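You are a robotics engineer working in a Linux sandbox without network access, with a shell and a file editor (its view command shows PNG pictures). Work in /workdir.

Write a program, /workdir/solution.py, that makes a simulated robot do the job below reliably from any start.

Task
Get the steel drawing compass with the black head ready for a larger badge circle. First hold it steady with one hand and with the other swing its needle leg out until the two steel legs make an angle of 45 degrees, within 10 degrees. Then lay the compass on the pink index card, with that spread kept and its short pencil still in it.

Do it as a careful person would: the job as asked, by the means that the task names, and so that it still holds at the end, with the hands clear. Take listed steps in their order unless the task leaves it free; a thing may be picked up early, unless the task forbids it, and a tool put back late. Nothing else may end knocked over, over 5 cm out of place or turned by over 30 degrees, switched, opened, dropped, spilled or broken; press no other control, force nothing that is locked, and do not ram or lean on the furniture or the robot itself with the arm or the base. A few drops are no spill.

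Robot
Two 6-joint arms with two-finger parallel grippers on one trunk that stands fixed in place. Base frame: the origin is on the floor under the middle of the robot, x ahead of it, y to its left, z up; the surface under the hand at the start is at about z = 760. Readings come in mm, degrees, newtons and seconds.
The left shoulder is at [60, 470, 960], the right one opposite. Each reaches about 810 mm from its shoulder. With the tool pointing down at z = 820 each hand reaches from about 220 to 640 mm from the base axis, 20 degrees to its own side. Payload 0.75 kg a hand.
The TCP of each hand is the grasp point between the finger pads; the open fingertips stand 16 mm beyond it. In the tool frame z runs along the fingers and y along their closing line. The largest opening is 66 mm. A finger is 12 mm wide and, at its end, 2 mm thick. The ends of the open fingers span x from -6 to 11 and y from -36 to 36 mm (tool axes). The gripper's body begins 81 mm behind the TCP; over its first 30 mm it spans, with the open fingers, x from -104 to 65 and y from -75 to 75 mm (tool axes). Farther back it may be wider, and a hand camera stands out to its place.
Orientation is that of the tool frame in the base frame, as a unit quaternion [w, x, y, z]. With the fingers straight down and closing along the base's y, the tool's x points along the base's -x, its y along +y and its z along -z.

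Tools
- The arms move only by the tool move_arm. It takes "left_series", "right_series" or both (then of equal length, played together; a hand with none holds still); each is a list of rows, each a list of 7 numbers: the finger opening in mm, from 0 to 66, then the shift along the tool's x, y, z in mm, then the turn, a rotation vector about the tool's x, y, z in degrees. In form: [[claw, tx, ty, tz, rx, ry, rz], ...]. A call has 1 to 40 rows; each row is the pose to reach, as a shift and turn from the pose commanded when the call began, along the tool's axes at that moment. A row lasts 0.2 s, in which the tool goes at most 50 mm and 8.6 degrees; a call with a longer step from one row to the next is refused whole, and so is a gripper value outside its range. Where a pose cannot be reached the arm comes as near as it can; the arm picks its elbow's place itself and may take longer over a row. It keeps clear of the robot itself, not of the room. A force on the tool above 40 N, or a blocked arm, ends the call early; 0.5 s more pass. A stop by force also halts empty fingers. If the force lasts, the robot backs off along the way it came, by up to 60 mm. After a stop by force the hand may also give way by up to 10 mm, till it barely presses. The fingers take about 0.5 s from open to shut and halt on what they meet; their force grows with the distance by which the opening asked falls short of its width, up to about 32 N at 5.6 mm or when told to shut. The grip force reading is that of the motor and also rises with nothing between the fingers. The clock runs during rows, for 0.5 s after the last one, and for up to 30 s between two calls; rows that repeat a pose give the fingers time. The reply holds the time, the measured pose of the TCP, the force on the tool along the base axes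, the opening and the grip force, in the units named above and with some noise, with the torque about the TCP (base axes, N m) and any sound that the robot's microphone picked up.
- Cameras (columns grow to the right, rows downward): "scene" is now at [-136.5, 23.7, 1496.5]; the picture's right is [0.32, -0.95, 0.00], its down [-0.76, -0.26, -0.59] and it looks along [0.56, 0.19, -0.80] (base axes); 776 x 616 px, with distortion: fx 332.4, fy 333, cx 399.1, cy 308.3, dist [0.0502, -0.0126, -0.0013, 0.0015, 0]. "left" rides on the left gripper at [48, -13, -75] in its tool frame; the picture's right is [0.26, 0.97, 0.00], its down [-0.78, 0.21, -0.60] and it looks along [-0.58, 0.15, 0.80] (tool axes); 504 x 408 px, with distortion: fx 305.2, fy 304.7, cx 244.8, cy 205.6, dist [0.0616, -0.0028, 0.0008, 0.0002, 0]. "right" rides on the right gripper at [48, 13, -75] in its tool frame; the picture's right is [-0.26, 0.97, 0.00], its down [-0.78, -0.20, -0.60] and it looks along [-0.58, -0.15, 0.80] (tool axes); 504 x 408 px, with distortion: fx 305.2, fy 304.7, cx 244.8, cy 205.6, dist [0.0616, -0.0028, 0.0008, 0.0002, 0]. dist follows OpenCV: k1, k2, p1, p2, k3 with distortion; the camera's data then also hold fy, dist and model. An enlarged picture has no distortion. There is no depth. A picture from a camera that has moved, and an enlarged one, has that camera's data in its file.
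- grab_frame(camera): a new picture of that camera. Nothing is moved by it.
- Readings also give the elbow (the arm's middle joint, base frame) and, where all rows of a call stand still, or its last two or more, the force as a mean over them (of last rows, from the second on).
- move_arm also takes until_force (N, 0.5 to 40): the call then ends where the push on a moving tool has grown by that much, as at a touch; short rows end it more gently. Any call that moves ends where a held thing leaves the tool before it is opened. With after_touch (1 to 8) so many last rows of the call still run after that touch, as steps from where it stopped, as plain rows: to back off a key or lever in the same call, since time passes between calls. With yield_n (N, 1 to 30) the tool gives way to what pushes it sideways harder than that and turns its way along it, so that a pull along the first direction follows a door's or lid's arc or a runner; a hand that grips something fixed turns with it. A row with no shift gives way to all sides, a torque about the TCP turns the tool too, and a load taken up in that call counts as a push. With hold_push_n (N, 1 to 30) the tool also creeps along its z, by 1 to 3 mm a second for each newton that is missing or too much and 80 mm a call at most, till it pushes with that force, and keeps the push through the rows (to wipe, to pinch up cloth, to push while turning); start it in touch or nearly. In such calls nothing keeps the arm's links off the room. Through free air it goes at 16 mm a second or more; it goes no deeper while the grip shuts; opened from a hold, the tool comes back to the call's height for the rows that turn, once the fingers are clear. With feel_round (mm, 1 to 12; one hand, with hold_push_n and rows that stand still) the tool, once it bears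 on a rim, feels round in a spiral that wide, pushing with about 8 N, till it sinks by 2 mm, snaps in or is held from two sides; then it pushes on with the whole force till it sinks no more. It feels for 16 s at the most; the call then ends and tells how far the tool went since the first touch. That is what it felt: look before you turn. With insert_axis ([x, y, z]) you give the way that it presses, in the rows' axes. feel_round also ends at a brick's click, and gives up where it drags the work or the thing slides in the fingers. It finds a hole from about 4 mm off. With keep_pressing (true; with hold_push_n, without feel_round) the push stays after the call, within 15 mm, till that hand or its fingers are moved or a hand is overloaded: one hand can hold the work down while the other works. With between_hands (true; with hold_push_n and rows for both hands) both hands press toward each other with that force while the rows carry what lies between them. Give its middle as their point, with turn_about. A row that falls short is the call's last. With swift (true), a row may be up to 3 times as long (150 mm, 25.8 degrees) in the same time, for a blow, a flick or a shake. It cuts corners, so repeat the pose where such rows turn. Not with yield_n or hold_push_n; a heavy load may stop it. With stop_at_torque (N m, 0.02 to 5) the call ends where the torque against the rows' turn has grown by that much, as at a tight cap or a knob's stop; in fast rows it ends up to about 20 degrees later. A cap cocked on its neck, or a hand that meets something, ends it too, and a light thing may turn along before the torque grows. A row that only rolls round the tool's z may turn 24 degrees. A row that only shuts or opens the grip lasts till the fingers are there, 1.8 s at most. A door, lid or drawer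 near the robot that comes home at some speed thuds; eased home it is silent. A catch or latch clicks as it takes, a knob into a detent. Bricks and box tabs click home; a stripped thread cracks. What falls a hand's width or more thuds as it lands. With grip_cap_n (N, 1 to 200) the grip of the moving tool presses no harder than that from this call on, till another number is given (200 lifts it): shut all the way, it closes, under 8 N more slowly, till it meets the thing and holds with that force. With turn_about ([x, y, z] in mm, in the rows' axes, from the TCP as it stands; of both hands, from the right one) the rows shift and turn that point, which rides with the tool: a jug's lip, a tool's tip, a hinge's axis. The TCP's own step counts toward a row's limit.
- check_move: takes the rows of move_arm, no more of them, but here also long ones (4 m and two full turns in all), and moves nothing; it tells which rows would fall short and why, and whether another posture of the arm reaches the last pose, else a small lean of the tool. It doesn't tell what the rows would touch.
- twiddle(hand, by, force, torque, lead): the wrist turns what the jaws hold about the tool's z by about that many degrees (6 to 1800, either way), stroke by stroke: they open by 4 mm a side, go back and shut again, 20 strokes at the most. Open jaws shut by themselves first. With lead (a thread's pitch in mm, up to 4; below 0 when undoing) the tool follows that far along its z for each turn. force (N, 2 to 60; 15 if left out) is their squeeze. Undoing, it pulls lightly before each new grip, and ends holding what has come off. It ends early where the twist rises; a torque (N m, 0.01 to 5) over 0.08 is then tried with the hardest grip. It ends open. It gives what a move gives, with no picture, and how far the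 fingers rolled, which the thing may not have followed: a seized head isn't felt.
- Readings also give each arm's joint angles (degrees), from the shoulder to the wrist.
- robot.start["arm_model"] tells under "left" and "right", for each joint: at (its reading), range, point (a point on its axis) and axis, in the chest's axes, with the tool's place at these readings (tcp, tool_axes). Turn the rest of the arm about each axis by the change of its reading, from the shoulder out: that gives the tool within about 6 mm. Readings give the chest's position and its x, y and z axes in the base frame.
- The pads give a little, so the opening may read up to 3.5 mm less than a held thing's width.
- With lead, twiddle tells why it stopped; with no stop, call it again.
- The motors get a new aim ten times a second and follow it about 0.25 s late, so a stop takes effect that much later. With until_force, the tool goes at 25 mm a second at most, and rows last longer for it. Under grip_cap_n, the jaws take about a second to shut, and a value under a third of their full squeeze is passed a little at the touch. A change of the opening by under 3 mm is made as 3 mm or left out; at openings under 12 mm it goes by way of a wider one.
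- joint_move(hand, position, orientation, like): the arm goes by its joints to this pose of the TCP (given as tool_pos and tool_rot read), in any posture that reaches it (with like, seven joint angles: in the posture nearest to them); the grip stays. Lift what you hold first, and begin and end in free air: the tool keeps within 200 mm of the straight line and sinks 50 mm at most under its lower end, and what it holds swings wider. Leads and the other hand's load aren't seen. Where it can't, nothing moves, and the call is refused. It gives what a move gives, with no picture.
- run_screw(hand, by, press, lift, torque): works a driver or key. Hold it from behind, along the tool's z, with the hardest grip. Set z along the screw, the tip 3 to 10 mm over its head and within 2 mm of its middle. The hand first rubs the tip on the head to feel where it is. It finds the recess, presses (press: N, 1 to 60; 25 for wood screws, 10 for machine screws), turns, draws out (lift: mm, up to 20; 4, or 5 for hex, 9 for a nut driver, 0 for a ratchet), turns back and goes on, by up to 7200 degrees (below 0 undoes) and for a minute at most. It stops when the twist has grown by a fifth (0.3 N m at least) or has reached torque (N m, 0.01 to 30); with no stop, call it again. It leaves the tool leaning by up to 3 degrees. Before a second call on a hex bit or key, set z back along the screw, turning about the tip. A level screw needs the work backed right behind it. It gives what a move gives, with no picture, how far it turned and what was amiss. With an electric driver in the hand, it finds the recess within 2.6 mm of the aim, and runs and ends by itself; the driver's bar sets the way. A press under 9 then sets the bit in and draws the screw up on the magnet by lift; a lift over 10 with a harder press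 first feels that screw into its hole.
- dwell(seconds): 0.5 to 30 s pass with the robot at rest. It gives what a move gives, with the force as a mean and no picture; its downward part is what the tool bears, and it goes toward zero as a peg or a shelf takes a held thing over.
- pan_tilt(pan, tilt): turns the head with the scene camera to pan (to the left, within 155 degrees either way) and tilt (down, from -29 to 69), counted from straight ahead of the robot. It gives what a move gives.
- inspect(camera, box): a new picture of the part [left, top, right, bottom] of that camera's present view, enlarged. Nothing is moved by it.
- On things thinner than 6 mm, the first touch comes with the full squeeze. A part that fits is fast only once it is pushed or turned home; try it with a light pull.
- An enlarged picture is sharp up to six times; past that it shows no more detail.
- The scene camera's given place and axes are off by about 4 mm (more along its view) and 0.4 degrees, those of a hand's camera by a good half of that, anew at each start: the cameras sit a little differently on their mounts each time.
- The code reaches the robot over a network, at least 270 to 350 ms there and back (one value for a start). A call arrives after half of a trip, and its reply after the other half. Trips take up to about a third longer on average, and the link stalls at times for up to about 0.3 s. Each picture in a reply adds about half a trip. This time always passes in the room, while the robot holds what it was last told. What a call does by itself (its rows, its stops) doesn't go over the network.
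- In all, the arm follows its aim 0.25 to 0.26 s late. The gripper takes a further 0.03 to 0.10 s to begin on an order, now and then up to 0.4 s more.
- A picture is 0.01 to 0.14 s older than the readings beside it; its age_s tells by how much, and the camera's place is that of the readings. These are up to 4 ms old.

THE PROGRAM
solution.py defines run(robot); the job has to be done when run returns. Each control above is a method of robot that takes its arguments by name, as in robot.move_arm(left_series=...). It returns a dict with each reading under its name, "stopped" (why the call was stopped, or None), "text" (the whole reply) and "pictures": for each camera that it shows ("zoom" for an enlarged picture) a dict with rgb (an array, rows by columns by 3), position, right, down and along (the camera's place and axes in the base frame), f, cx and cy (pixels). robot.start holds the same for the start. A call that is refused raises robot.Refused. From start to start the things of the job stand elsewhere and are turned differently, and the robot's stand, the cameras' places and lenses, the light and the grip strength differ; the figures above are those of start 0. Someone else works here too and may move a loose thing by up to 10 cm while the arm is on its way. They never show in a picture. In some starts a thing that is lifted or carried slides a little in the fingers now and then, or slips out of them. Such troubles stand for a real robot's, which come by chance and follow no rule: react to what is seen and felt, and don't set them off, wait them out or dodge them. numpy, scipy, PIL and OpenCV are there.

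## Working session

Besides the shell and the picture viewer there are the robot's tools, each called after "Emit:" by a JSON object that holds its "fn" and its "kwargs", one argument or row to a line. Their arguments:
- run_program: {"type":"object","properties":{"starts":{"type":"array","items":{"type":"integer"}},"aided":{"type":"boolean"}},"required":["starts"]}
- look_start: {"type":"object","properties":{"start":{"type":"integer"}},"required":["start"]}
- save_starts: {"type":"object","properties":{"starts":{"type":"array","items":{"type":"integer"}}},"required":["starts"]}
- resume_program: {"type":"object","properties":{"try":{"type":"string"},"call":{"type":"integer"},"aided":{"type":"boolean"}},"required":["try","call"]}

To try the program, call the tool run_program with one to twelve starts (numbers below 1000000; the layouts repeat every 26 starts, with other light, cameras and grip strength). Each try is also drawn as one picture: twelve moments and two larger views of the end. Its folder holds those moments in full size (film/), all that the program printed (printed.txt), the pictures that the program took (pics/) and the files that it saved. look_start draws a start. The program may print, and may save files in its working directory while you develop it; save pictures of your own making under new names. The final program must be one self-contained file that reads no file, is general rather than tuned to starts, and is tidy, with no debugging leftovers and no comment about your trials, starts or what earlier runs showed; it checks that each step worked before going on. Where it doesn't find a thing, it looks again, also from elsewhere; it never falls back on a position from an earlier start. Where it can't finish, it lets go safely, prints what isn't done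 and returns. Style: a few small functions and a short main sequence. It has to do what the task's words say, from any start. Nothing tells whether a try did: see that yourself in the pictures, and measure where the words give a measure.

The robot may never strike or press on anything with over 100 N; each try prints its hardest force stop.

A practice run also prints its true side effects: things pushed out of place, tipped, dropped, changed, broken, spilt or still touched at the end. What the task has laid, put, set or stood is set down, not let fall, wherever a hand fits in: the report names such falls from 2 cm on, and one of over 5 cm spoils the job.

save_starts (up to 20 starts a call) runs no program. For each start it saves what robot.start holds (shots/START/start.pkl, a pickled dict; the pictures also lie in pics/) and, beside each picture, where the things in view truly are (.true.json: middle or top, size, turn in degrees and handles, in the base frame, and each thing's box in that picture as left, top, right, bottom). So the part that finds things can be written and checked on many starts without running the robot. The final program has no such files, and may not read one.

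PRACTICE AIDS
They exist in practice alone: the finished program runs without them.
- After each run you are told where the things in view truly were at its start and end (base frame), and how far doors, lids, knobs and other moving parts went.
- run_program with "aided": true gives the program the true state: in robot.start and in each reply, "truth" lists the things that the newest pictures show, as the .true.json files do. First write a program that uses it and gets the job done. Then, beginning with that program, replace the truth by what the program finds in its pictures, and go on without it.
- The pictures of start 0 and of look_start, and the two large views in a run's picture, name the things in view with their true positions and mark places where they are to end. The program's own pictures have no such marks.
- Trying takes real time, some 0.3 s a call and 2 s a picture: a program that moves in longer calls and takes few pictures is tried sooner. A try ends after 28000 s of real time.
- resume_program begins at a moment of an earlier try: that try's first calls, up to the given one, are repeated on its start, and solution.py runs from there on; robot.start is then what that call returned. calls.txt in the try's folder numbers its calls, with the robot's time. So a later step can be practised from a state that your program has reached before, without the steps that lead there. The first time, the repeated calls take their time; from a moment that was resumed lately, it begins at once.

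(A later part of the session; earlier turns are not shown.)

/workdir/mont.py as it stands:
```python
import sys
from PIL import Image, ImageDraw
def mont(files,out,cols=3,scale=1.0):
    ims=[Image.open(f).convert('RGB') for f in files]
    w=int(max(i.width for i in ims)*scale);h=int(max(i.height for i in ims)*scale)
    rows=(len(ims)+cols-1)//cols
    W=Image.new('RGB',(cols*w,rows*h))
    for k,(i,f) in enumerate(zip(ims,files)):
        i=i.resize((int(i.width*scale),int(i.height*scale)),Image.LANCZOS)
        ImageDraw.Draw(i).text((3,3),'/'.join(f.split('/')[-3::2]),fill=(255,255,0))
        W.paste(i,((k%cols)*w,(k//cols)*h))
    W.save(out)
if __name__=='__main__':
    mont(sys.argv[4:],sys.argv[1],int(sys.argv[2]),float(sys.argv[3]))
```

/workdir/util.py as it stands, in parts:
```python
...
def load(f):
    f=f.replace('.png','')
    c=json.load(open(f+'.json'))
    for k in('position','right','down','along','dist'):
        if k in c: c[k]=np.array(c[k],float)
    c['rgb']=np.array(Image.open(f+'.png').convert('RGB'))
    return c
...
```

View /workdir/pics/m.png

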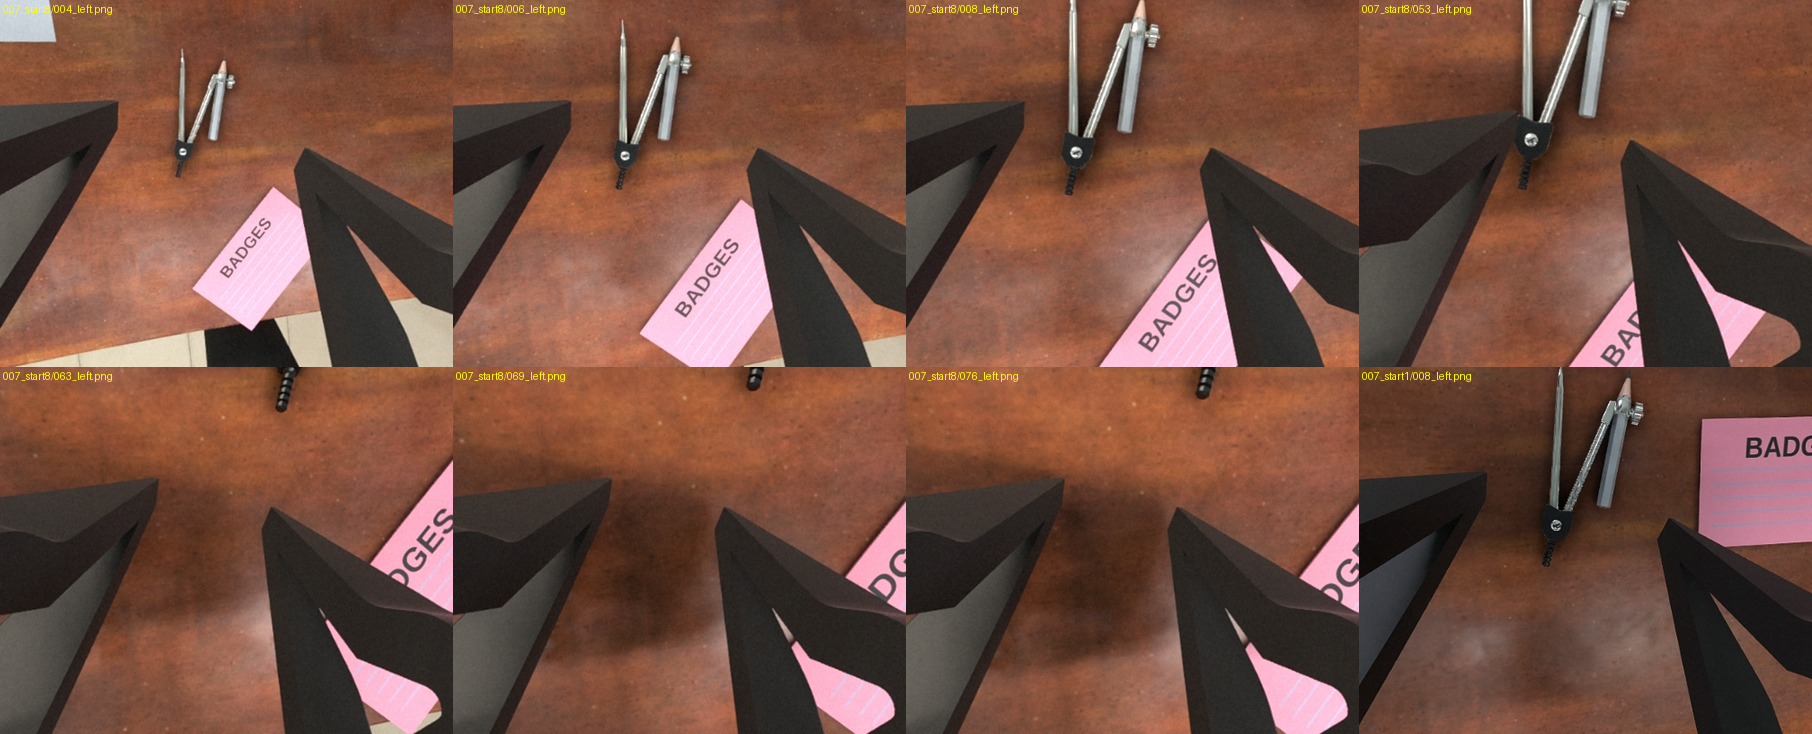

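```bash
cd /workdir; cat > lib0.py <<'E'
import numpy as np, cv2, time, pickle
from scipy.spatial.transform import Rotation as Rot
np.set_printoptions(precision=1,suppress=True,linewidth=200)
def rot(v): return cv2.Rodrigues(np.radians(np.asarray(v,float)))[0]
def rotvec(R): return Rot.from_matrix(R).as_rotvec(degrees=True)
def frame(yaw,pitch): return rot([0,0,yaw])@rot([0,-pitch,0])@np.diag([-1.,1,-1])
def wrap(a): return (a+180)%360-180
J=[0,1,3,4,5,6]
class Arm:
    def __init__(s,robot,h):
        s.robot=robot;s.h=h;m=robot.start['arm_model'][h]; c=np.array([0,0,960.])
        s.at=np.array(m['at'])[J];s.rng=np.array(m['range'])[J];s.pt=np.array(m['point'])[J]+c
        s.ax=np.array(m['axis'])[J];s.ax/=np.linalg.norm(s.ax,axis=1)[:,None]
        s.tcp=np.array(m['tcp'])+c;s.R0=Rot.from_matrix(np.array(m['tool_axes']).T).as_matrix()
        s.read(robot.start); s.cp=s.p.copy(); s.cR=frame(0,0); s.cq=s.ik(s.cp,s.cR,s.q)
        s.lag=np.zeros((2,6)); s.claw=66
    def read(s,r):
        h=s.h; w,x,y,z=r[h+'_tool_rot']; s.r=r
        s.p=np.array(r[h+'_tool_pos'],float); s.R=Rot.from_quat([x,y,z,w]).as_matrix()
        s.q=s.ik(s.p,s.R,np.array(r[h+'_joint angles'])[J]); s.F=np.array(r[h+'_force']); s.w=r[h+'_gripper_width']
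    def fk(s,q):
        R=np.eye(3);t=np.zeros(3);A=[];P=[]
        for a,p,d in zip(s.ax,s.pt,q-s.at):
            A.append(R@a);P.append(R@p+t);Q=rot(a*d); t=t+R@(p-Q@p);R=R@Q
        p=R@s.tcp+t;A=np.array(A)
        return p,R@s.R0,np.vstack([np.radians(np.cross(A,p-np.array(P))).T,A.T])
    def ik(s,p,R,q):
        for _ in range(30):
            p0,R0,Jc=s.fk(q);e=np.r_[p-p0,rotvec(R@R0.T)]
            if np.abs(e).max()<.01:break
            d=np.linalg.solve(Jc.T@Jc+1e-4*np.eye(6),Jc.T@e); q=q+d*min(1,15/np.abs(d).max())
        return q
    def play(s,poses,claw=None,**k):
        if claw is not None: s.claw=claw
        for i in range(0,len(poses),40):
            rows=[[float(s.claw),*map(float,s.cR.T@(p-s.cp)),*map(float,rotvec(s.cR.T@R))] for p,R in poses[i:i+40]]
            r=s.robot.move_arm(**{s.h+'_series':rows},**k)
            for p,R in poses[i:i+40]: s.cq=s.ik(p,R,s.cq)
            s.cp,s.cR=p,R; q0=s.q; s.read(r)
            odd=[l for l in r['text'].split('\n') if ':' not in l or 'reach' in l or 'sound' in l or 'left the' in l]
            print(s.h[0],r['clock'],s.p,'q',s.q.round(),'F',s.F.round(),'w',s.w,r[s.h+'_finger_force'],r['stopped'] or '',odd or '')
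            if r['stopped'] or 'out of reach' in r['text']: s.cp,s.cR,s.cq=s.p,s.R,s.q; break
        return r
    def line(s,p,R,claw=None,step=20,hold=0,**k):
        p=np.array(p,float);w=rotvec(R@s.cR.T);n=int(max(np.linalg.norm(p-s.cp)/step,np.linalg.norm(w)/6))+1
        return s.play([(s.cp+(p-s.cp)*min(i/n,1),rot(w*min(i/n,1))@s.cR) for i in range(1,n+1+hold)],claw,**k)
    def settle(s,p,R,claw=None,tol=1.0,step=12):
        goal=s.ik(p,R,s.q)
        for i in range(6):
            d=goal-s.q; up=(d>0).astype(int); busy=np.abs(d)>.07
            lag=np.where(busy,s.lag[up,range(6)],s.cq-goal)
            s.line(*s.fk(goal+lag)[:2],claw,step=step)
            s.lag[up[busy],np.arange(6)[busy]]=np.clip(s.cq-s.q,-3,3)[busy]
            print('   err',s.p-p,rotvec(s.R@R.T))
            if np.abs(s.p-p).max()<tol: break
    def grip(s,w,**k): return s.play([(s.cp,s.cR)]*2,w,**k)
    def go(s,p,yaw,pitch,claw=None):
        S=s.pt[1]
        def polar(p,yaw,pitch):
            az=np.degrees(np.arctan2(p[1]-S[1],p[0]-S[0])); return np.array([np.hypot(*(p-S)[:2]),az,p[2],wrap(yaw-az),pitch])
        y0=np.degrees(np.arctan2(-s.cR[0,1],s.cR[1,1])); pi0=np.degrees(np.arcsin(-s.cR[2,0]))
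        a=polar(s.cp,y0,pi0);b=polar(np.array(p,float),yaw,pitch);d=np.abs(b-a)
        n=int(max(np.hypot(np.hypot(d[0],d[2]),d[1]*11)/30,np.hypot(abs(b[1]+b[3]-a[1]-a[3]),d[4])/7))+1
        P=[]
        for i in list(range(1,n+1))+[n]:
            r,az,z,dl,pi=a+(b-a)*i/n
            P.append((np.array([S[0]+r*np.cos(np.radians(az)),S[1]+r*np.sin(np.radians(az)),z]),frame(az+dl,pi)))
        return s.play(P,claw)
def proj(c,p):
    d=np.array(p)-c['position']; z=d@c['along']
    return np.array([c['cx']+c['f']*(d@c['right'])/z,c['cy']+c['f']*(d@c['down'])/z])
def zoom(robot,p,w=130):
    u,v=proj(robot.start['pictures']['scene'],p)
    r=robot.inspect(camera='scene',box=[int(u-w/2),int(v-w*.4),int(u+w/2),int(v+w*.4)]); tr(r); return r
def tr(r):
    for t in r.get('truth') or []:
        if t['name'] in('compass needle leg','compass head'): print('   TRUTH',{k:v for k,v in t.items() if k in('name','pivot','axis','now','handles')})
def pic(robot,c):
    r=robot.grab_frame(camera=c); tr(r); return r
def u(a): return np.array([np.cos(np.radians(a)),np.sin(np.radians(a)),0])
E
cat lib0.py > solution.py; cat >> solution.py <<'E'
def run(robot):
    L=Arm(robot,'left');Rr=Arm(robot,'right')
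    piv=np.array([t for t in robot.start['truth'] if t['name']=='compass head'][0]['pivot'],float)
    Rr.go([300,-250,950],0,0,66)
    for tgt in ([150,-100,740],[100,-100,740],[220,-100,740],[260,-100,740]):
        d=Rr.cR.T@(np.array(tgt)-Rr.cp)
        print(tgt,robot.check_move(right_series=[[66,*map(float,Rr.cR.T@(np.array(tgt[:2]+[950])-Rr.cp)),0,0,0],[66,*map(float,d),0,0,0]])['text'])
    h=-17.5; R=frame(h+180,-30)
    tip=np.array([3.,0,12])
    g=piv+u(h)*2.5-R@tip
    L.go(g+[0,0,60],h+180,-30,32)
    L.settle(g+[0,0,30],R)
    pic(robot,'left')
    L.settle(g+[0,0,1],R)
    pic(robot,'left')
    L.grip(0)
    pic(robot,'left')
    L.settle(g+[0,0,30],R)
    pic(robot,'left')
    m=np.array([345.,-50,795]); h=-45; R=frame(h+180,-30)
    L.go(m-R@tip,h+180,-30)
    L.settle(m-R@tip,R)
    pic(robot,'left'); zoom(robot,m)
    piv=m-u(h)*2.5
    hs=h+21; Rs=frame(hs,-30)
    t=piv+u(h+23.2)*58-Rs@np.array([3.,0,7])
    Rr.go(t+u(hs)*40+[0,0,60],hs,-30,37)
    pic(robot,'right')
    Rr.settle(t+u(hs)*10+[0,0,25],Rs)
    pic(robot,'right')
    Rr.settle(t,Rs)
    pic(robot,'right'); pic(robot,'left'); zoom(robot,m)
    for w in (24,14,6):
        Rr.grip(w); L.read(Rr.r); print('left',L.p,L.F)
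        pic(robot,'right')
    Rr.grip(22)
    pic(robot,'right')
    Rr.settle(t+u(hs)*20+[0,0,40],Rs,tol=5)
    pic(robot,'right'); pic(robot,'left'); zoom(robot,m)
    Rr.go([350,-300,950],hs,-30)
    L.settle(m-R@tip-[0,0,29],R)
    L.grip(26)
    pic(robot,'left')
    L.line(L.cp+[0,0,70],L.cR)
    pic(robot,'left')
E
```

```text
(no output)
```

Emit:
{"fn": "run_program", "kwargs": {
  "starts": [3],
  "aided": true
}}

```text
start 3: the program ran to its end; ended at 70 s after 58 calls; force stops 0; side effects: none; picture: runs/008_start3/film.png
truly, at the start (base frame, mm): drawing compass middle [412.0, 57.0, 765.0], turned -90.0 degrees; compass needle leg middle [419.0, 77.0, 764.0], turned to 23.6 degrees (shut 6.0, open 90.0); index card middle [364.0, -165.0, 761.0], turned 145.0 degrees; compass clamp nut middle [438.0, 31.0, 766.0], turned to 0.0 degrees (shut 0.0, open 180.0); large paper disc middle [525.0, -285.0, 760.0], its own corners [[497.0, -257.0, 760.0], [497.0, -313.0, 760.0], [553.0, -313.0, 760.0], [554.0, -257.0, 760.0]], 100% lying open; short pencil middle [424.0, 44.0, 766.0], turned -15.0 degrees; compass head middle [380.0, 80.0, 765.0], turned to 11.8 degrees (shut 0.0, open 48.0); steel ruler middle [611.0, -66.0, 760.0], turned -90.0 degrees; medium paper disc middle [520.0, -375.0, 760.0], its own corners [[493.0, -362.0, 760.0], [507.0, -402.0, 760.0], [547.0, -388.0, 760.0], [533.0, -348.0, 760.0]], 100% lying open; large paper disc middle [645.0, -300.0, 760.0], its own corners [[612.0, -277.0, 760.0], [622.0, -332.0, 760.0], [677.0, -323.0, 760.0], [668.0, -267.0, 760.0]], 100% lying open; drawing sheet middle [588.0, 318.0, 760.0], its own corners [[487.0, 469.0, 760.0], [479.0, 172.0, 760.0], [689.0,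 167.0, 760.0], [697.0, 464.0, 760.0]], 100% lying open; small paper disc middle [515.0, -447.0, 760.0], its own corners [[495.0, -445.0, 760.0], [513.0, -467.0, 760.0], [535.0, -449.0, 760.0], [517.0, -427.0, 760.0]], 100% lying open; glue cap middle [770.0, -130.0, 838.0], turned -90.0 degrees; glue stick middle [770.0, -130.0, 803.0], turned -90.0 degrees; pen cap middle [740.0, -36.0, 765.0], turned 2.0 degrees; glue stick knob middle [770.0, -130.0, 765.0], turned to -0.0 degrees (shut 0.0, open 180.0)
truly, at the end (base frame, mm): drawing compass middle [355.0, -89.0, 766.0], turned -127.0 degrees; compass needle leg middle [379.0, -68.0, 764.0], turned to 40.5 degrees (shut 6.0, open 90.0); index card middle [364.0, -165.0, 761.0], turned 145.0 degrees; compass head middle [343.0, -51.0, 765.0], turned to 20.2 degrees (shut 0.0, open 48.0); short pencil middle [356.0, -107.0, 767.0], turned -52.0 degrees; compass clamp nut middle [360.0, -125.0, 768.0], turned to 0.0 degrees (shut 0.0, open 180.0); large paper disc middle [525.0, -285.0, 760.0], its own corners [[497.0, -257.0, 760.0], [497.0, -313.0, 760.0], [553.0, -313.0, 760.0], [554.0, -257.0, 760.0]], 100% lying open; medium paper disc middle [520.0, -375.0, 760.0], its own corners [[493.0, -362.0, 760.0], [507.0, -402.0, 760.0], [547.0, -388.0, 760.0], [533.0, -348.0, 760.0]], 100% lying open; steel ruler middle [611.0, -66.0, 760.0], turned -90.0 degrees; small paper disc middle [515.0, -447.0, 760.0], its own corners [[495.0, -445.0, 760.0], [513.0, -467.0, 760.0], [535.0, -449.0, 760.0], [517.0, -427.0, 760.0]], 100% lying open; large paper disc middle [645.0, -300.0, 760.0], its own corners [[612.0, -277.0, 760.0], [622.0, -332.0, 760.0], [677.0, -323.0, 760.0], [668.0, -267.0, 760.0]], 100% lying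 open; ribbon middle [545.0, -523.0, 761.0], its own corners [[487.0, -510.0, 760.0], [489.0, -531.0, 760.0], [602.0, -534.0, 760.0], [600.0, -513.0, 760.0]], 100% lying open; ribbon middle [550.0, -575.0, 761.0], its own corners [[494.0, -559.0, 760.0], [495.0, -580.0, 760.0], [606.0, -591.0, 760.0], [606.0, -569.0, 760.0]], 100% lying open; pen cap middle [740.0, -36.0, 765.0], turned 2.0 degrees; sketch pen middle [737.0, 21.0, 765.0], turned 2.0 degrees; round badge card middle [675.0, -500.0, 761.0], turned -90.0 degrees
truly, parts that move: compass needle leg turns from 6 (shut) to 90 (open) degrees: 23.6 at the start, 23.6 to 40.6 on the way, 40.5 at the end; compass clamp nut turns from 0 (shut) to 180 (open) degrees: 0 at the start, 0 to 0 on the way, 0 at the end; compass head turns from 0 (shut) to 48 (open) degrees: 11.8 at the start, 11.8 to 20.3 on the way, 20.2 at the end; glue stick knob turns from 0 (shut) to 180 (open) degrees: -0 at the start, -0 to -0 on the way, -0 at the end
s head', 'axis': [-0.02, 0.01, 1.0], 'pivot': [343.0, -51.0, 793.0], 'now': 20.3}
r 54.0 [402.5 -72.1 798.5] q [39. 56. 55. 27. 85. 57.] F [-12. -10.   4.] w 22.4 0.1  
   TRUTH {'name': 'compass needle leg', 'handles': [[388.0, -73.0, 794.0]], 'axis': [-0.02, 0.01, 1.0], 'pivot': [343.0, -51.0, 793.0], 'now': 40.6}
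   TRUTH {'name': 'compass head', 'axis': [-0.02, 0.01, 1.0], 'pivot': [343.0, -51.0, 793.0], 'now': 20.3}
r 56.7 [419.4 -79.7 834.5] q [38. 56. 49. 26. 91. 59.] F [-3. -2. -8.] w 22.4 0.1  
   err [-1.5  0.7 -5.1] [-0.3  0.3  0.2]
r 57.7 [422.2 -80.  839.9] q [38. 55. 48. 26. 92. 59.] F [-3. -1. -8.] w 22.4 0.1  
   err [1.3 0.4 0.3] [-0.2 -0.1 -0.3]
   TRUTH {'name': 'compass needle leg', 'handles': [[388.0, -73.0, 794.0]], 'axis': [-0.02, 0.0, 1.0], 'pivot': [343.0, -51.0, 793.0], 'now': 40.5}
   TRUTH {'name': 'compass head', 'axis': [-0.02, 0.0, 1.0], 'pivot': [343.0, -51.0, 793.0], 'now': 20.3}
   TRUTH {'name': 'compass needle leg', 'handles': [[388.0, -73.0, 794.0]], 'axis': [-0.02, 0.0, 1.0], 'pivot': [343.0, -51.0, 793.0], 'now': 40.5}
   TRUTH {'name': 'compass head', 'axis': [-0.02, 0.0, 1.0], 'pivot': [343.0, -51.0, 793.0], 'now': 20.3}
   TRUTH {'name': 'compass needle leg', 'handles': [[388.0, -73.0, 794.0]], 'axis': [-0.02, 0.0, 1.0], 'pivot': [343.0, -51.0, 793.0], 'now': 40.5}
   TRUTH {'name': 'compass head', 'axis': [-0.02, 0.0, 1.0], 'pivot': [343.0, -51.0, 793.0], 'now': 20.3}
r 62.4 [ 352.6 -297.9  946.7] q [19. 15. 98. 20. 91. 39.] F [16.  6. -3.] w 22.4 0.0  
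l 64.3 [337.8 -44.9 775.4] q [  65.   44.   84.  -23.   25. -141.] F [ 2. -5.  6.] w 15.4 30.3  
   err [-1.1 -1.   0.5] [-0.5  0.1 -0. ]
l 65.4 [338.1 -44.5 775.2] q [  65.   44.   84.  -23.   25. -141.] F [-6. 15.  6.] w 15.4 29.4  
   err [-0.8 -0.6  0.3] [-0.4  0.  -0. ]
l 66.9 [340.5 -42.3 775.3] q [  65.   44.   83.  -24.   26. -141.] F [-9. 19.  7.] w 26.4 0.1  
   TRUTH {'name': 'compass needle leg', 'handles': [[388.0, -74.0, 763.0]], 'axis': [0.08, 0.05, 1.0], 'pivot': [343.0, -51.0, 765.0], 'now': 40.5}
   TRUTH {'name': 'compass head', 'axis': [0.08, 0.05, 1.0], 'pivot': [343.0, -51.0, 765.0], 'now': 20.2}
l 69.1 [337.6 -35.6 817.2] q [  65.   39.   83.  -18.   34. -147.] F [  0.   4. -10.] w 26.4 0.1  
   TRUTH {'name': 'compass needle leg', 'handles': [[388.0, -74.0, 763.0]], 'axis': [0.08, 0.05, 1.0], 'pivot': [343.0, -51.0, 765.0], 'now': 40.5}
   TRUTH {'name': 'compass head', 'axis': [0.08, 0.05, 1.0], 'pivot': [343.0, -51.0, 765.0], 'now': 20.2}
```

```bash
cd /workdir; grep -v "compass head'" runs/008_start3/printed.txt | sed "s/  */ /g; s/'name': 'compass needle leg', //" | cut -c1-260 | head -75; ls runs/008_start3/pics/*.png | xargs -n1 basename | tr '\n' ' '; python3 mont.py pics/m.png 4 0.9 $(ls runs/008_start3/pics/*{left,right}.png | sort | tail -n +3 | head -16);  python3 mont.py pics/m2.png 3 0.8 $(ls runs/008_start3/pics/*zoom.png)
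```

```text
r 1.9 [ 299. -249.2 950.1] q [ 43. -1. 113. -0. 70. 43.] F [12. 13. 1.] w 66.0 0.0 
[150, -100, 740] right hand would fall short: row 2 (row 2: the arm would meet the robot's body; short by 105.0 mm and 0.0 degrees; no clear posture reaches the last pose from here)
[100, -100, 740] right hand would fall short: row 2 (row 2: the arm would meet the robot's body; short by 106.0 mm and 0.0 degrees; no clear posture reaches the last pose from here)
[220, -100, 740] right hand would fall short: row 2 (row 2: the arm would meet the robot's body; short by 19.0 mm and 0.0 degrees; no clear posture reaches the last pose from here; it does with the tool turned by [0.0, 15.0, 0.0] degrees about the base axes)
[260, -100, 740] every row is in reach
l 10.3 [372.7 85. 823.8] q [ 59. 28. 103. -38. 33. -110.] F [ 8. -14. -5.] w 32.0 0.1 
l 11.8 [375.1 81. 809.9] q [ 59. 30. 103. -43. 30. -104.] F [ 2. -6. 6.] w 32.0 0.0 
 err [ 0.9 -0.8 6. ] [ 0.1 -0.4 0. ]
l 12.9 [374. 81.5 804.3] q [ 59. 31. 103. -42. 29. -105.] F [ 2. -4. 5.] w 32.0 0.0 
 err [-0.2 -0.3 0.4] [-0. 0.2 -0. ]
 TRUTH {'handles': [[430.0, 75.0, 763.0]], 'axis': [0.05, 0.07, 1.0], 'pivot': [380.0, 80.0, 765.0], 'now': 23.6}
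l 15.0 [373.7 82.2 775.6] q [ 59. 35. 104. -48. 26. -98.] F [ 0. -4. 6.] w 31.9 0.0 
 err [-0.5 0.4 0.7] [-0.1 0.2 0.1]
 TRUTH {'handles': [[430.0, 75.0, 763.0]], 'axis': [0.05, 0.07, 1.0], 'pivot': [380.0, 80.0, 765.0], 'now': 23.6}
l 16.9 [373.3 81.5 775.2] q [ 59. 35. 104. -48. 26. -98.] F [-1. 0. 6.] w 15.4 30.4 
 TRUTH {'handles': [[429.0, 71.0, 765.0]], 'axis': [0.01, 0.0, 1.0], 'pivot': [380.0, 77.0, 766.0], 'now': 23.6}
l 19.1 [371.3 88.8 788.6] q [ 58. 33. 103. -42. 29. -105.] F [ 4. -7. -9.] w 15.4 29.8 
 err [ -2.9 7. -15.3] [2.1 1.2 0. ]
l 20.4 [375.8 82.8 803.7] q [ 58. 31. 104. -44. 29. -103.] F [ 6. -9. -7.] w 15.4 29.8 
 err [ 1.6 1. -0.2] [-0.2 -0.2 0.2]
l 21.5 [374.7 82.9 803.9] q [ 58. 31. 104. -43. 29. -104.] F [ 3. -4. -10.] w 15.4 29.6 
 err [0.5 1.1 0. ] [-0.1 -0. -0. ]
l 22.8 [371.7 82.6 801.5] q [ 59. 31. 104. -43. 29. -104.] F [-5. 10. 4.] w 15.4 29.7 
 err [-2.5 0.8 -2.4] [0.4 0.2 0.2]
l 24.0 [373.1 82.7 802.5] q [ 59. 31. 104. -42. 29. -104.] F [-2. 2. -8.] w 15.4 30.3 
 err [-1.1 0.9 -1.4] [ 0.2 0.3 -0.1]
l 25.2 [373.6 82.5 803.4] q [ 59. 31. 103. -42. 29. -105.] F [ -2. 3. -10.] w 15.4 30.2 
 err [-0.6 0.7 -0.5] [0.2 0.3 0. ]
 TRUTH {'handles': [[430.0, 72.0, 795.0]], 'axis': [-0.02, 0.0, 1.0], 'pivot': [380.0, 78.0, 794.0], 'now': 23.6}
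l 27.8 [339.5 -39.4 803.7] q [ 65. 41. 84. -21. 29. -145.] F [-9. 19. 3.] w 15.4 30.4 
l 28.9 [341.9 -42.5 803.5] q [ 65. 41. 83. -22. 29. -143.] F [-4. 9. 5.] w 15.4 30.0 
 err [ 3. 1.4 -0.4] [ 0.3 -0.4 0.3]
l 30.2 [338.3 -43.7 803. ] q [ 65. 41. 83. -21. 29. -143.] F [ 8. -16. -7.] w 15.4 29.8 
 err [-0.6 0.2 -0.9] [0.1 0. 0.5]
 TRUTH {'handles': [[384.0, -79.0, 794.0]], 'axis': [-0.02, 0.01, 1.0], 'pivot': [343.0, -51.0, 793.0], 'now': 23.6}
 TRUTH {'handles': [[384.0, -79.0, 794.0]], 'axis': [-0.02, 0.01, 1.0], 'pivot': [343.0, -51.0, 793.0], 'now': 23.6}
r 33.9 [437.3 -88.9 861.9] q [36. 57. 41. 26. 98. 60.] F [-28. -18. -1.] w 37.0 0.0 
 TRUTH {'handles': [[384.0, -79.0, 794.0]], 'axis': [-0.02, 0.01, 1.0], 'pivot': [343.0, -51.0, 793.0], 'now': 23.6}
r 36.0 [409.3 -81.3 808.2] q [38. 57. 51. 26. 89. 59.] F [26. 19. -6.] w 37.0 0.1 
 err [ -2.5 -5. -16.4] [-1.8 1.8 -0.1]
r 37.3 [412.2 -75.8 824. ] q [39. 55. 52. 26. 88. 59.] F [26. 20. -5.] w 37.0 0.0 
 err [ 0.4 0.5 -0.6] [-0.3 -0.1 -0.2]
 TRUTH {'handles': [[384.0, -79.0, 794.0]], 'axis': [-0.02, 0.01, 1.0], 'pivot': [343.0, -51.0, 793.0], 'now': 23.6}
r 39.7 [401.6 -73.3 800.2] q [39. 55. 56. 27. 84. 57.] F [-5. -5. 5.] w 37.0 0.1 
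 err [-1.1 -1. 0.6] [ 0.2 -0.1 0.2]
r 40.8 [400.5 -73.9 799.2] q [39. 56. 55. 27. 85. 57.] F [-21. -18. 3.] w 37.0 0.1 
 err [-2.2 -1.6 -0.4] [-0.5 0.9 0. ]
r 42.3 [402.5 -71.4 803.2] q [40. 55. 55. 27. 84. 57.] F [19. 16. -6.] w 37.0 0.0 
 err [-0.2 0.9 3.6] [ 0.2 -0.4 0.1]
r 43.7 [402.1 -71.3 801.2] q [39. 56. 55. 27. 84. 57.] F [-15. -11. 4.] w 37.0 0.1 
 err [-0.6 1. 1.6] [ 0.4 0. -0.1]
r 45.0 [402. -71.7 799. ] q [39. 56. 55. 27. 84. 57.] F [-21. -17. 3.] w 37.0 0.0 
 err [-0.7 0.6 -0.6] [0.2 0.2 0. ]
 TRUTH {'handles': [[384.0, -79.0, 794.0]], 'axis': [-0.02, 0.01, 1.0], 'pivot': [343.0, -51.0, 793.0], 'now': 23.6}
 TRUTH {'handles': [[384.0, -79.0, 794.0]], 'axis': [-0.02, 0.01, 1.0], 'pivot': [343.0, -51.0, 793.0], 'now': 23.6}
 TRUTH {'handles': [[384.0, -79.0, 794.0]], 'axis': [-0.02, 0.01, 1.0], 'pivot': [343.0, -51.0, 793.0], 'now': 23.6}
r 48.1 [402.4 -71.8 798.6] q [39. 56. 55. 27. 85. 57.] F [-19. -15. 3.] w 24.1 0.2 
left [337.9 -43.9 803. ] [ 8.2 -16.8 -7.1]
 TRUTH {'handles': [[385.0, -78.0, 794.0]], 'axis': [-0.02, 0.01, 1.0], 'pivot': [343.0, -51.0, 793.0], 'now': 26.0}
r 50.0 [402.5 -72. 798.5] q [39. 56. 55. 27. 85. 57.] F [-18. -14. 3.] w 14.1 0.3 
left [337.9 -43.9 803. ] [ 7.9 -15.3 -6.7]
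 TRUTH {'handles': [[387.0, -75.0, 794.0]], 'axis': [-0.02, 0.01, 1.0], 'pivot': [343.0, -51.0, 793.0], 'now': 34.1}
r 52.0 [402.5 -72.1 798.5] q [39. 56. 54. 27. 85. 57.] F [-11. -10. 2.] w 6.4 0.8 
left [337.9 -43.9 803. ] [ 7.6 -16.2 -6.8]
 TRUTH {'handles': [[388.0, -73.0, 794.0]], 'axis': [-0.02, 0.01, 1.0], 'pivot': [343.0, -51.0, 793.0], 'now': 40.5}
r 54.0 [402.5 -72.1 798.5] q [39. 56. 55. 27. 85. 57.] F [-12. -10. 4.] w 22.4 0.1 
 TRUTH {'handles': [[388.0, -73.0, 794.0]], 'axis': [-0.02, 0.01, 1.0], 'pivot': [343.0, -51.0, 793.0], 'now': 40.6}
r 56.7 [419.4 -79.7 834.5] q [38. 56. 49. 26. 91. 59.] F [-3. -2. -8.] w 22.4 0.1 
 err [-1.5 0.7 -5.1] [-0.3 0.3 0.2]
r 57.7 [422.2 -80. 839.9] q [38. 55. 48. 26. 92. 59.] F [-3. -1. -8.] w 22.4 0.1 
 err [1.3 0.4 0.3] [-0.2 -0.1 -0.3]
 TRUTH {'handles': [[388.0, -73.0, 794.0]], 'axis': [-0.02, 0.0, 1.0], 'pivot': [343.0, -51.0, 793.0], 'now': 40.5}
 TRUTH {'handles': [[388.0, -73.0, 794.0]], 'axis': [-0.02, 0.0, 1.0], 'pivot': [343.0, -51.0, 793.0], 'now': 40.5}
 TRUTH {'handles': [[388.0, -73.0, 794.0]], 'axis': [-0.02, 0.0, 1.0], 'pivot': [343.0, -51.0, 793.0], 'now': 40.5}
r 62.4 [ 352.6 -297.9 946.7] q [19. 15. 98. 20. 91. 39.] F [16. 6. -3.] w 22.4 0.0 
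000_left.png 000_right.png 000_scene.png 010_left.png 012_left.png 015_left.png 023_left.png 028_left.png 029_zoom.png 032_right.png 036_right.png 043_right.png 044_left.png 045_zoom.png 048_right.png 050_right.png 052_right.png 055_right.png 058_right.png 059_left.png 060_zoom.png 067_left.png 069_left.png 
```

View /workdir/pics/m.png

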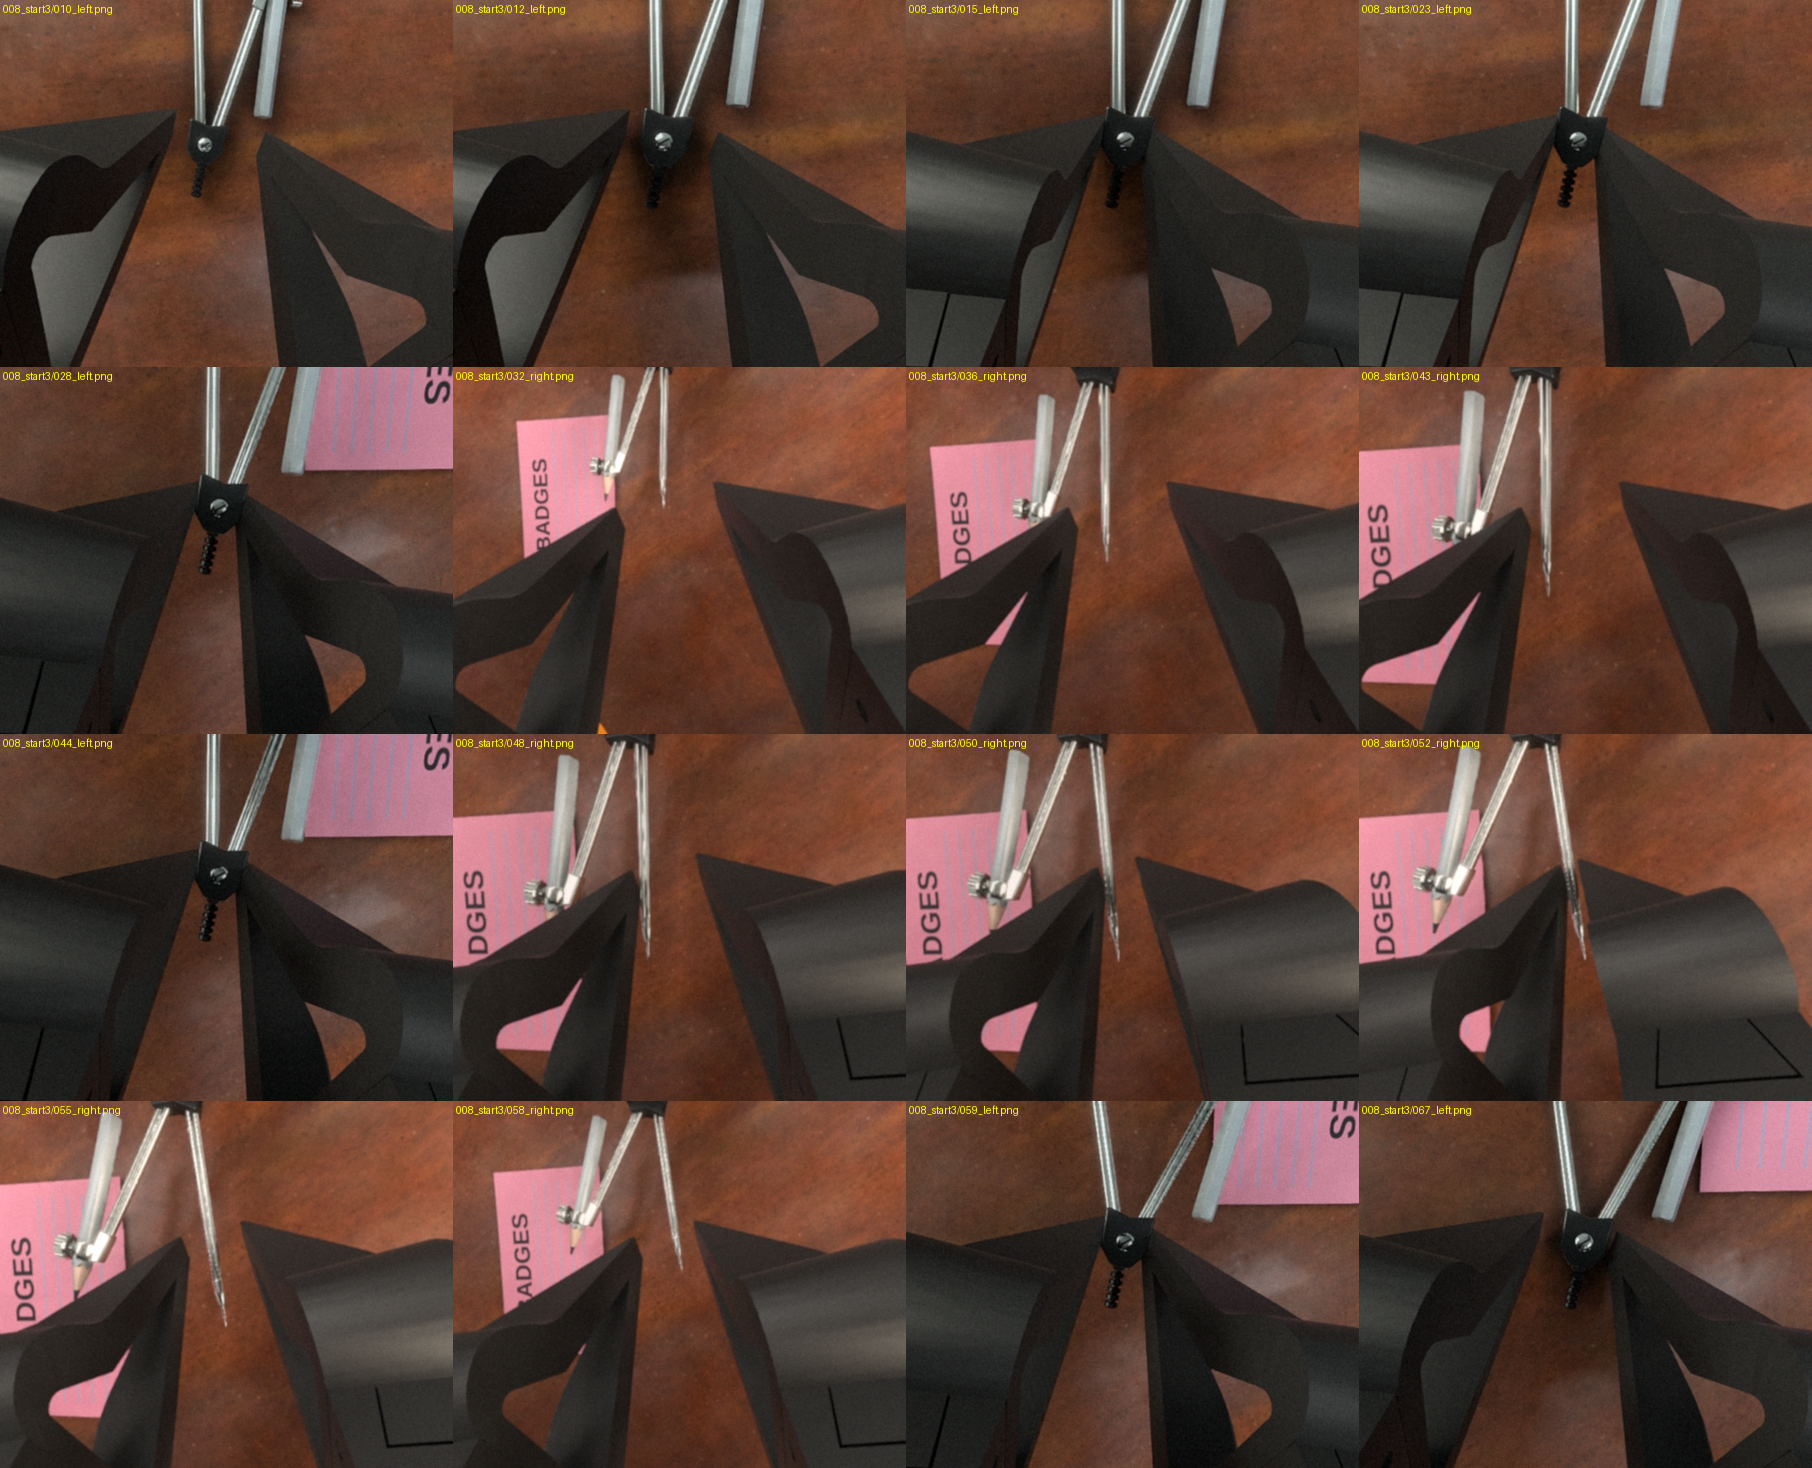

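View /workdir/pics/m2.png

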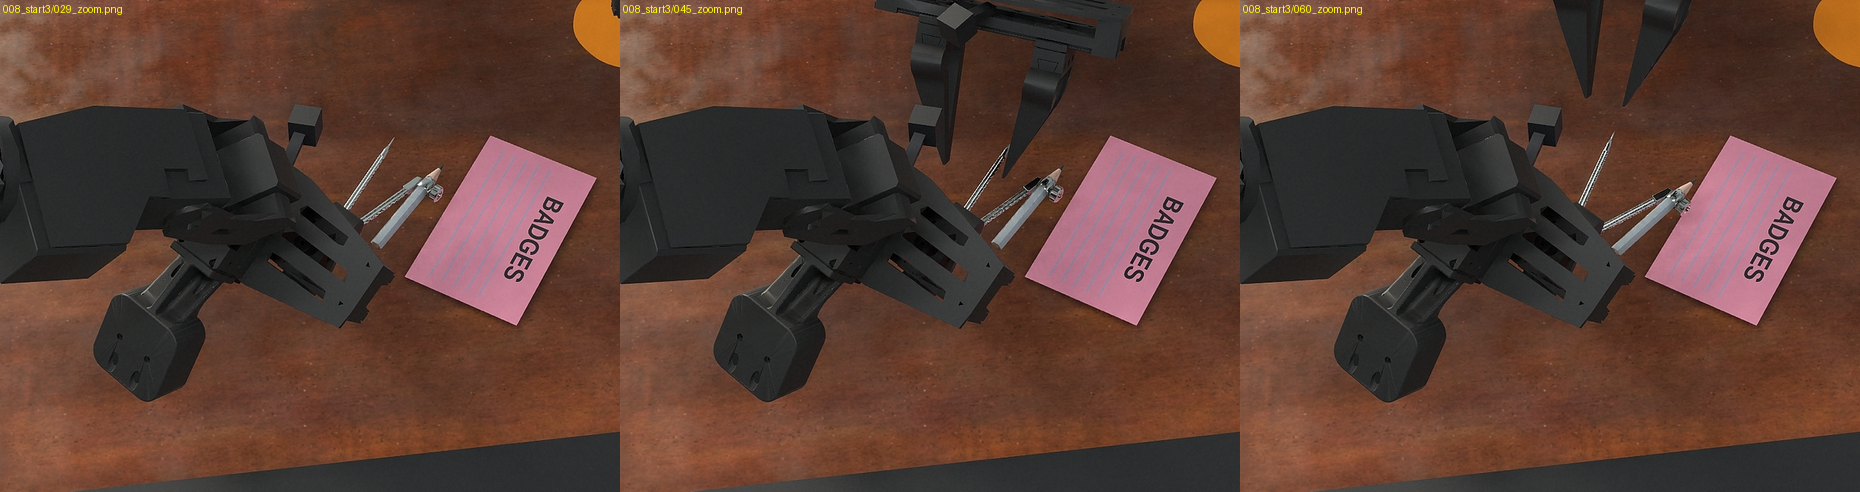

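```bash
cd /workdir; cat > fing.py <<'E'
from util import *
import pickle
from scipy.optimize import least_squares
from scipy.spatial.transform import Rotation as Rot
# fingertip positions over the starts, in the tool frame
res=[]
for s in range(26):
    d=pickle.load(open(f'shots/{s}/start.pkl','rb'))
    for h in('left','right'):
        c=d['pictures'][h]; im=c['rgb'].astype(float)
        res.append((s,h,c))
W=Image.new('RGB',(1800,1000))
for k,(s,h,c) in enumerate([r for r in res if r[1]=='left'][:10]):
    W.paste(Image.fromarray(c['rgb'][80:230,90:390]).resize((600,300)),((k%3)*600,(k//3)*250))
acc={h:np.mean([(c['rgb'].astype(float).max(2)<62) for s,hh,c in res if hh==h],0) for h in('left','right')}
Image.fromarray((np.hstack([acc['left'],acc['right']])*255).astype(np.uint8)).resize((1814,734)).save('pics/m.png')
from scipy import ndimage as ni
out=[]
for s,h,c in res:
    im=cv2.GaussianBlur(c['rgb'].astype(np.float32),(0,0),.8)
    if h=='right': im=im[:,::-1]
    m=((im[...,0]-im[...,2])<14)&(im.max(2)<75)
    m=ni.binary_opening(m,iterations=1); lab,n=ni.label(m)
    off=0 if h=='left' else 14
    a=lab==lab[180,40+off]; b=lab==lab[260,380+off]
    ya,xa=np.nonzero(a[:200]); yb,xb=np.nonzero(b[:260,250:])
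    if len(ya)==0 or len(yb)==0: continue
    i=np.argmax(xa-ya*.7); j=np.argmin(yb+.2*xb)
    out.append((xa[i]-off,ya[i],xb[j]+250-off,yb[j]))
out=np.array(out,float); med=np.median(out,0); ok=(np.abs(out-med)<30).all(1); print(ok.sum(),med,out[ok].std(0),out[ok].min(0),out[ok].max(0)); sep=np.hypot(out[ok,2]-out[ok,0],out[ok,3]-out[ok,1]); print(sep.mean(),sep.std())
o=np.array([48,-13,-75.]);r=np.array([.26,.97,0]);dn=np.array([-.78,.21,-.6]);al=np.array([-.58,.15,.8])
for (uu,vv),y in ((med[:2],-33),(med[2:],34),((140,147),-33),((329,187),33)):
    xy=cv2.undistortPoints(np.array([[[uu,vv]]],float),np.array([[305.2,0,244.8],[0,304.7,205.6],[0,0,1]]),np.array([0.0616,-0.0028,0.0008,0.0002,0]))[0,0]
    v=al+xy[0]*r+xy[1]*dn; print(o+v*(y-o[1])/v[1], o+v*(16-o[2])/v[2])
E
python3 fing.py
```

```text
51 [141.  114.5 347.  165. ] [7.21611252 6.6150249  4.96725146 4.7083327 ] [120.  94. 336. 156.] [156. 128. 357. 176.]
211.9867555276535 7.415391417753481
[ 11.3342561 -33.          7.0517861] [  7.33564821 -35.18111374  16.        ]
[ 6.72069655 34.         17.98319028] [ 7.60112142 32.99756136 16.        ]
[  0.8039238  -33.           8.04218692] [ -3.71880816 -34.91657117  16.        ]
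[-4.57317296 33.         20.35521339] [-2.17196826 30.8990156  16.        ]
```

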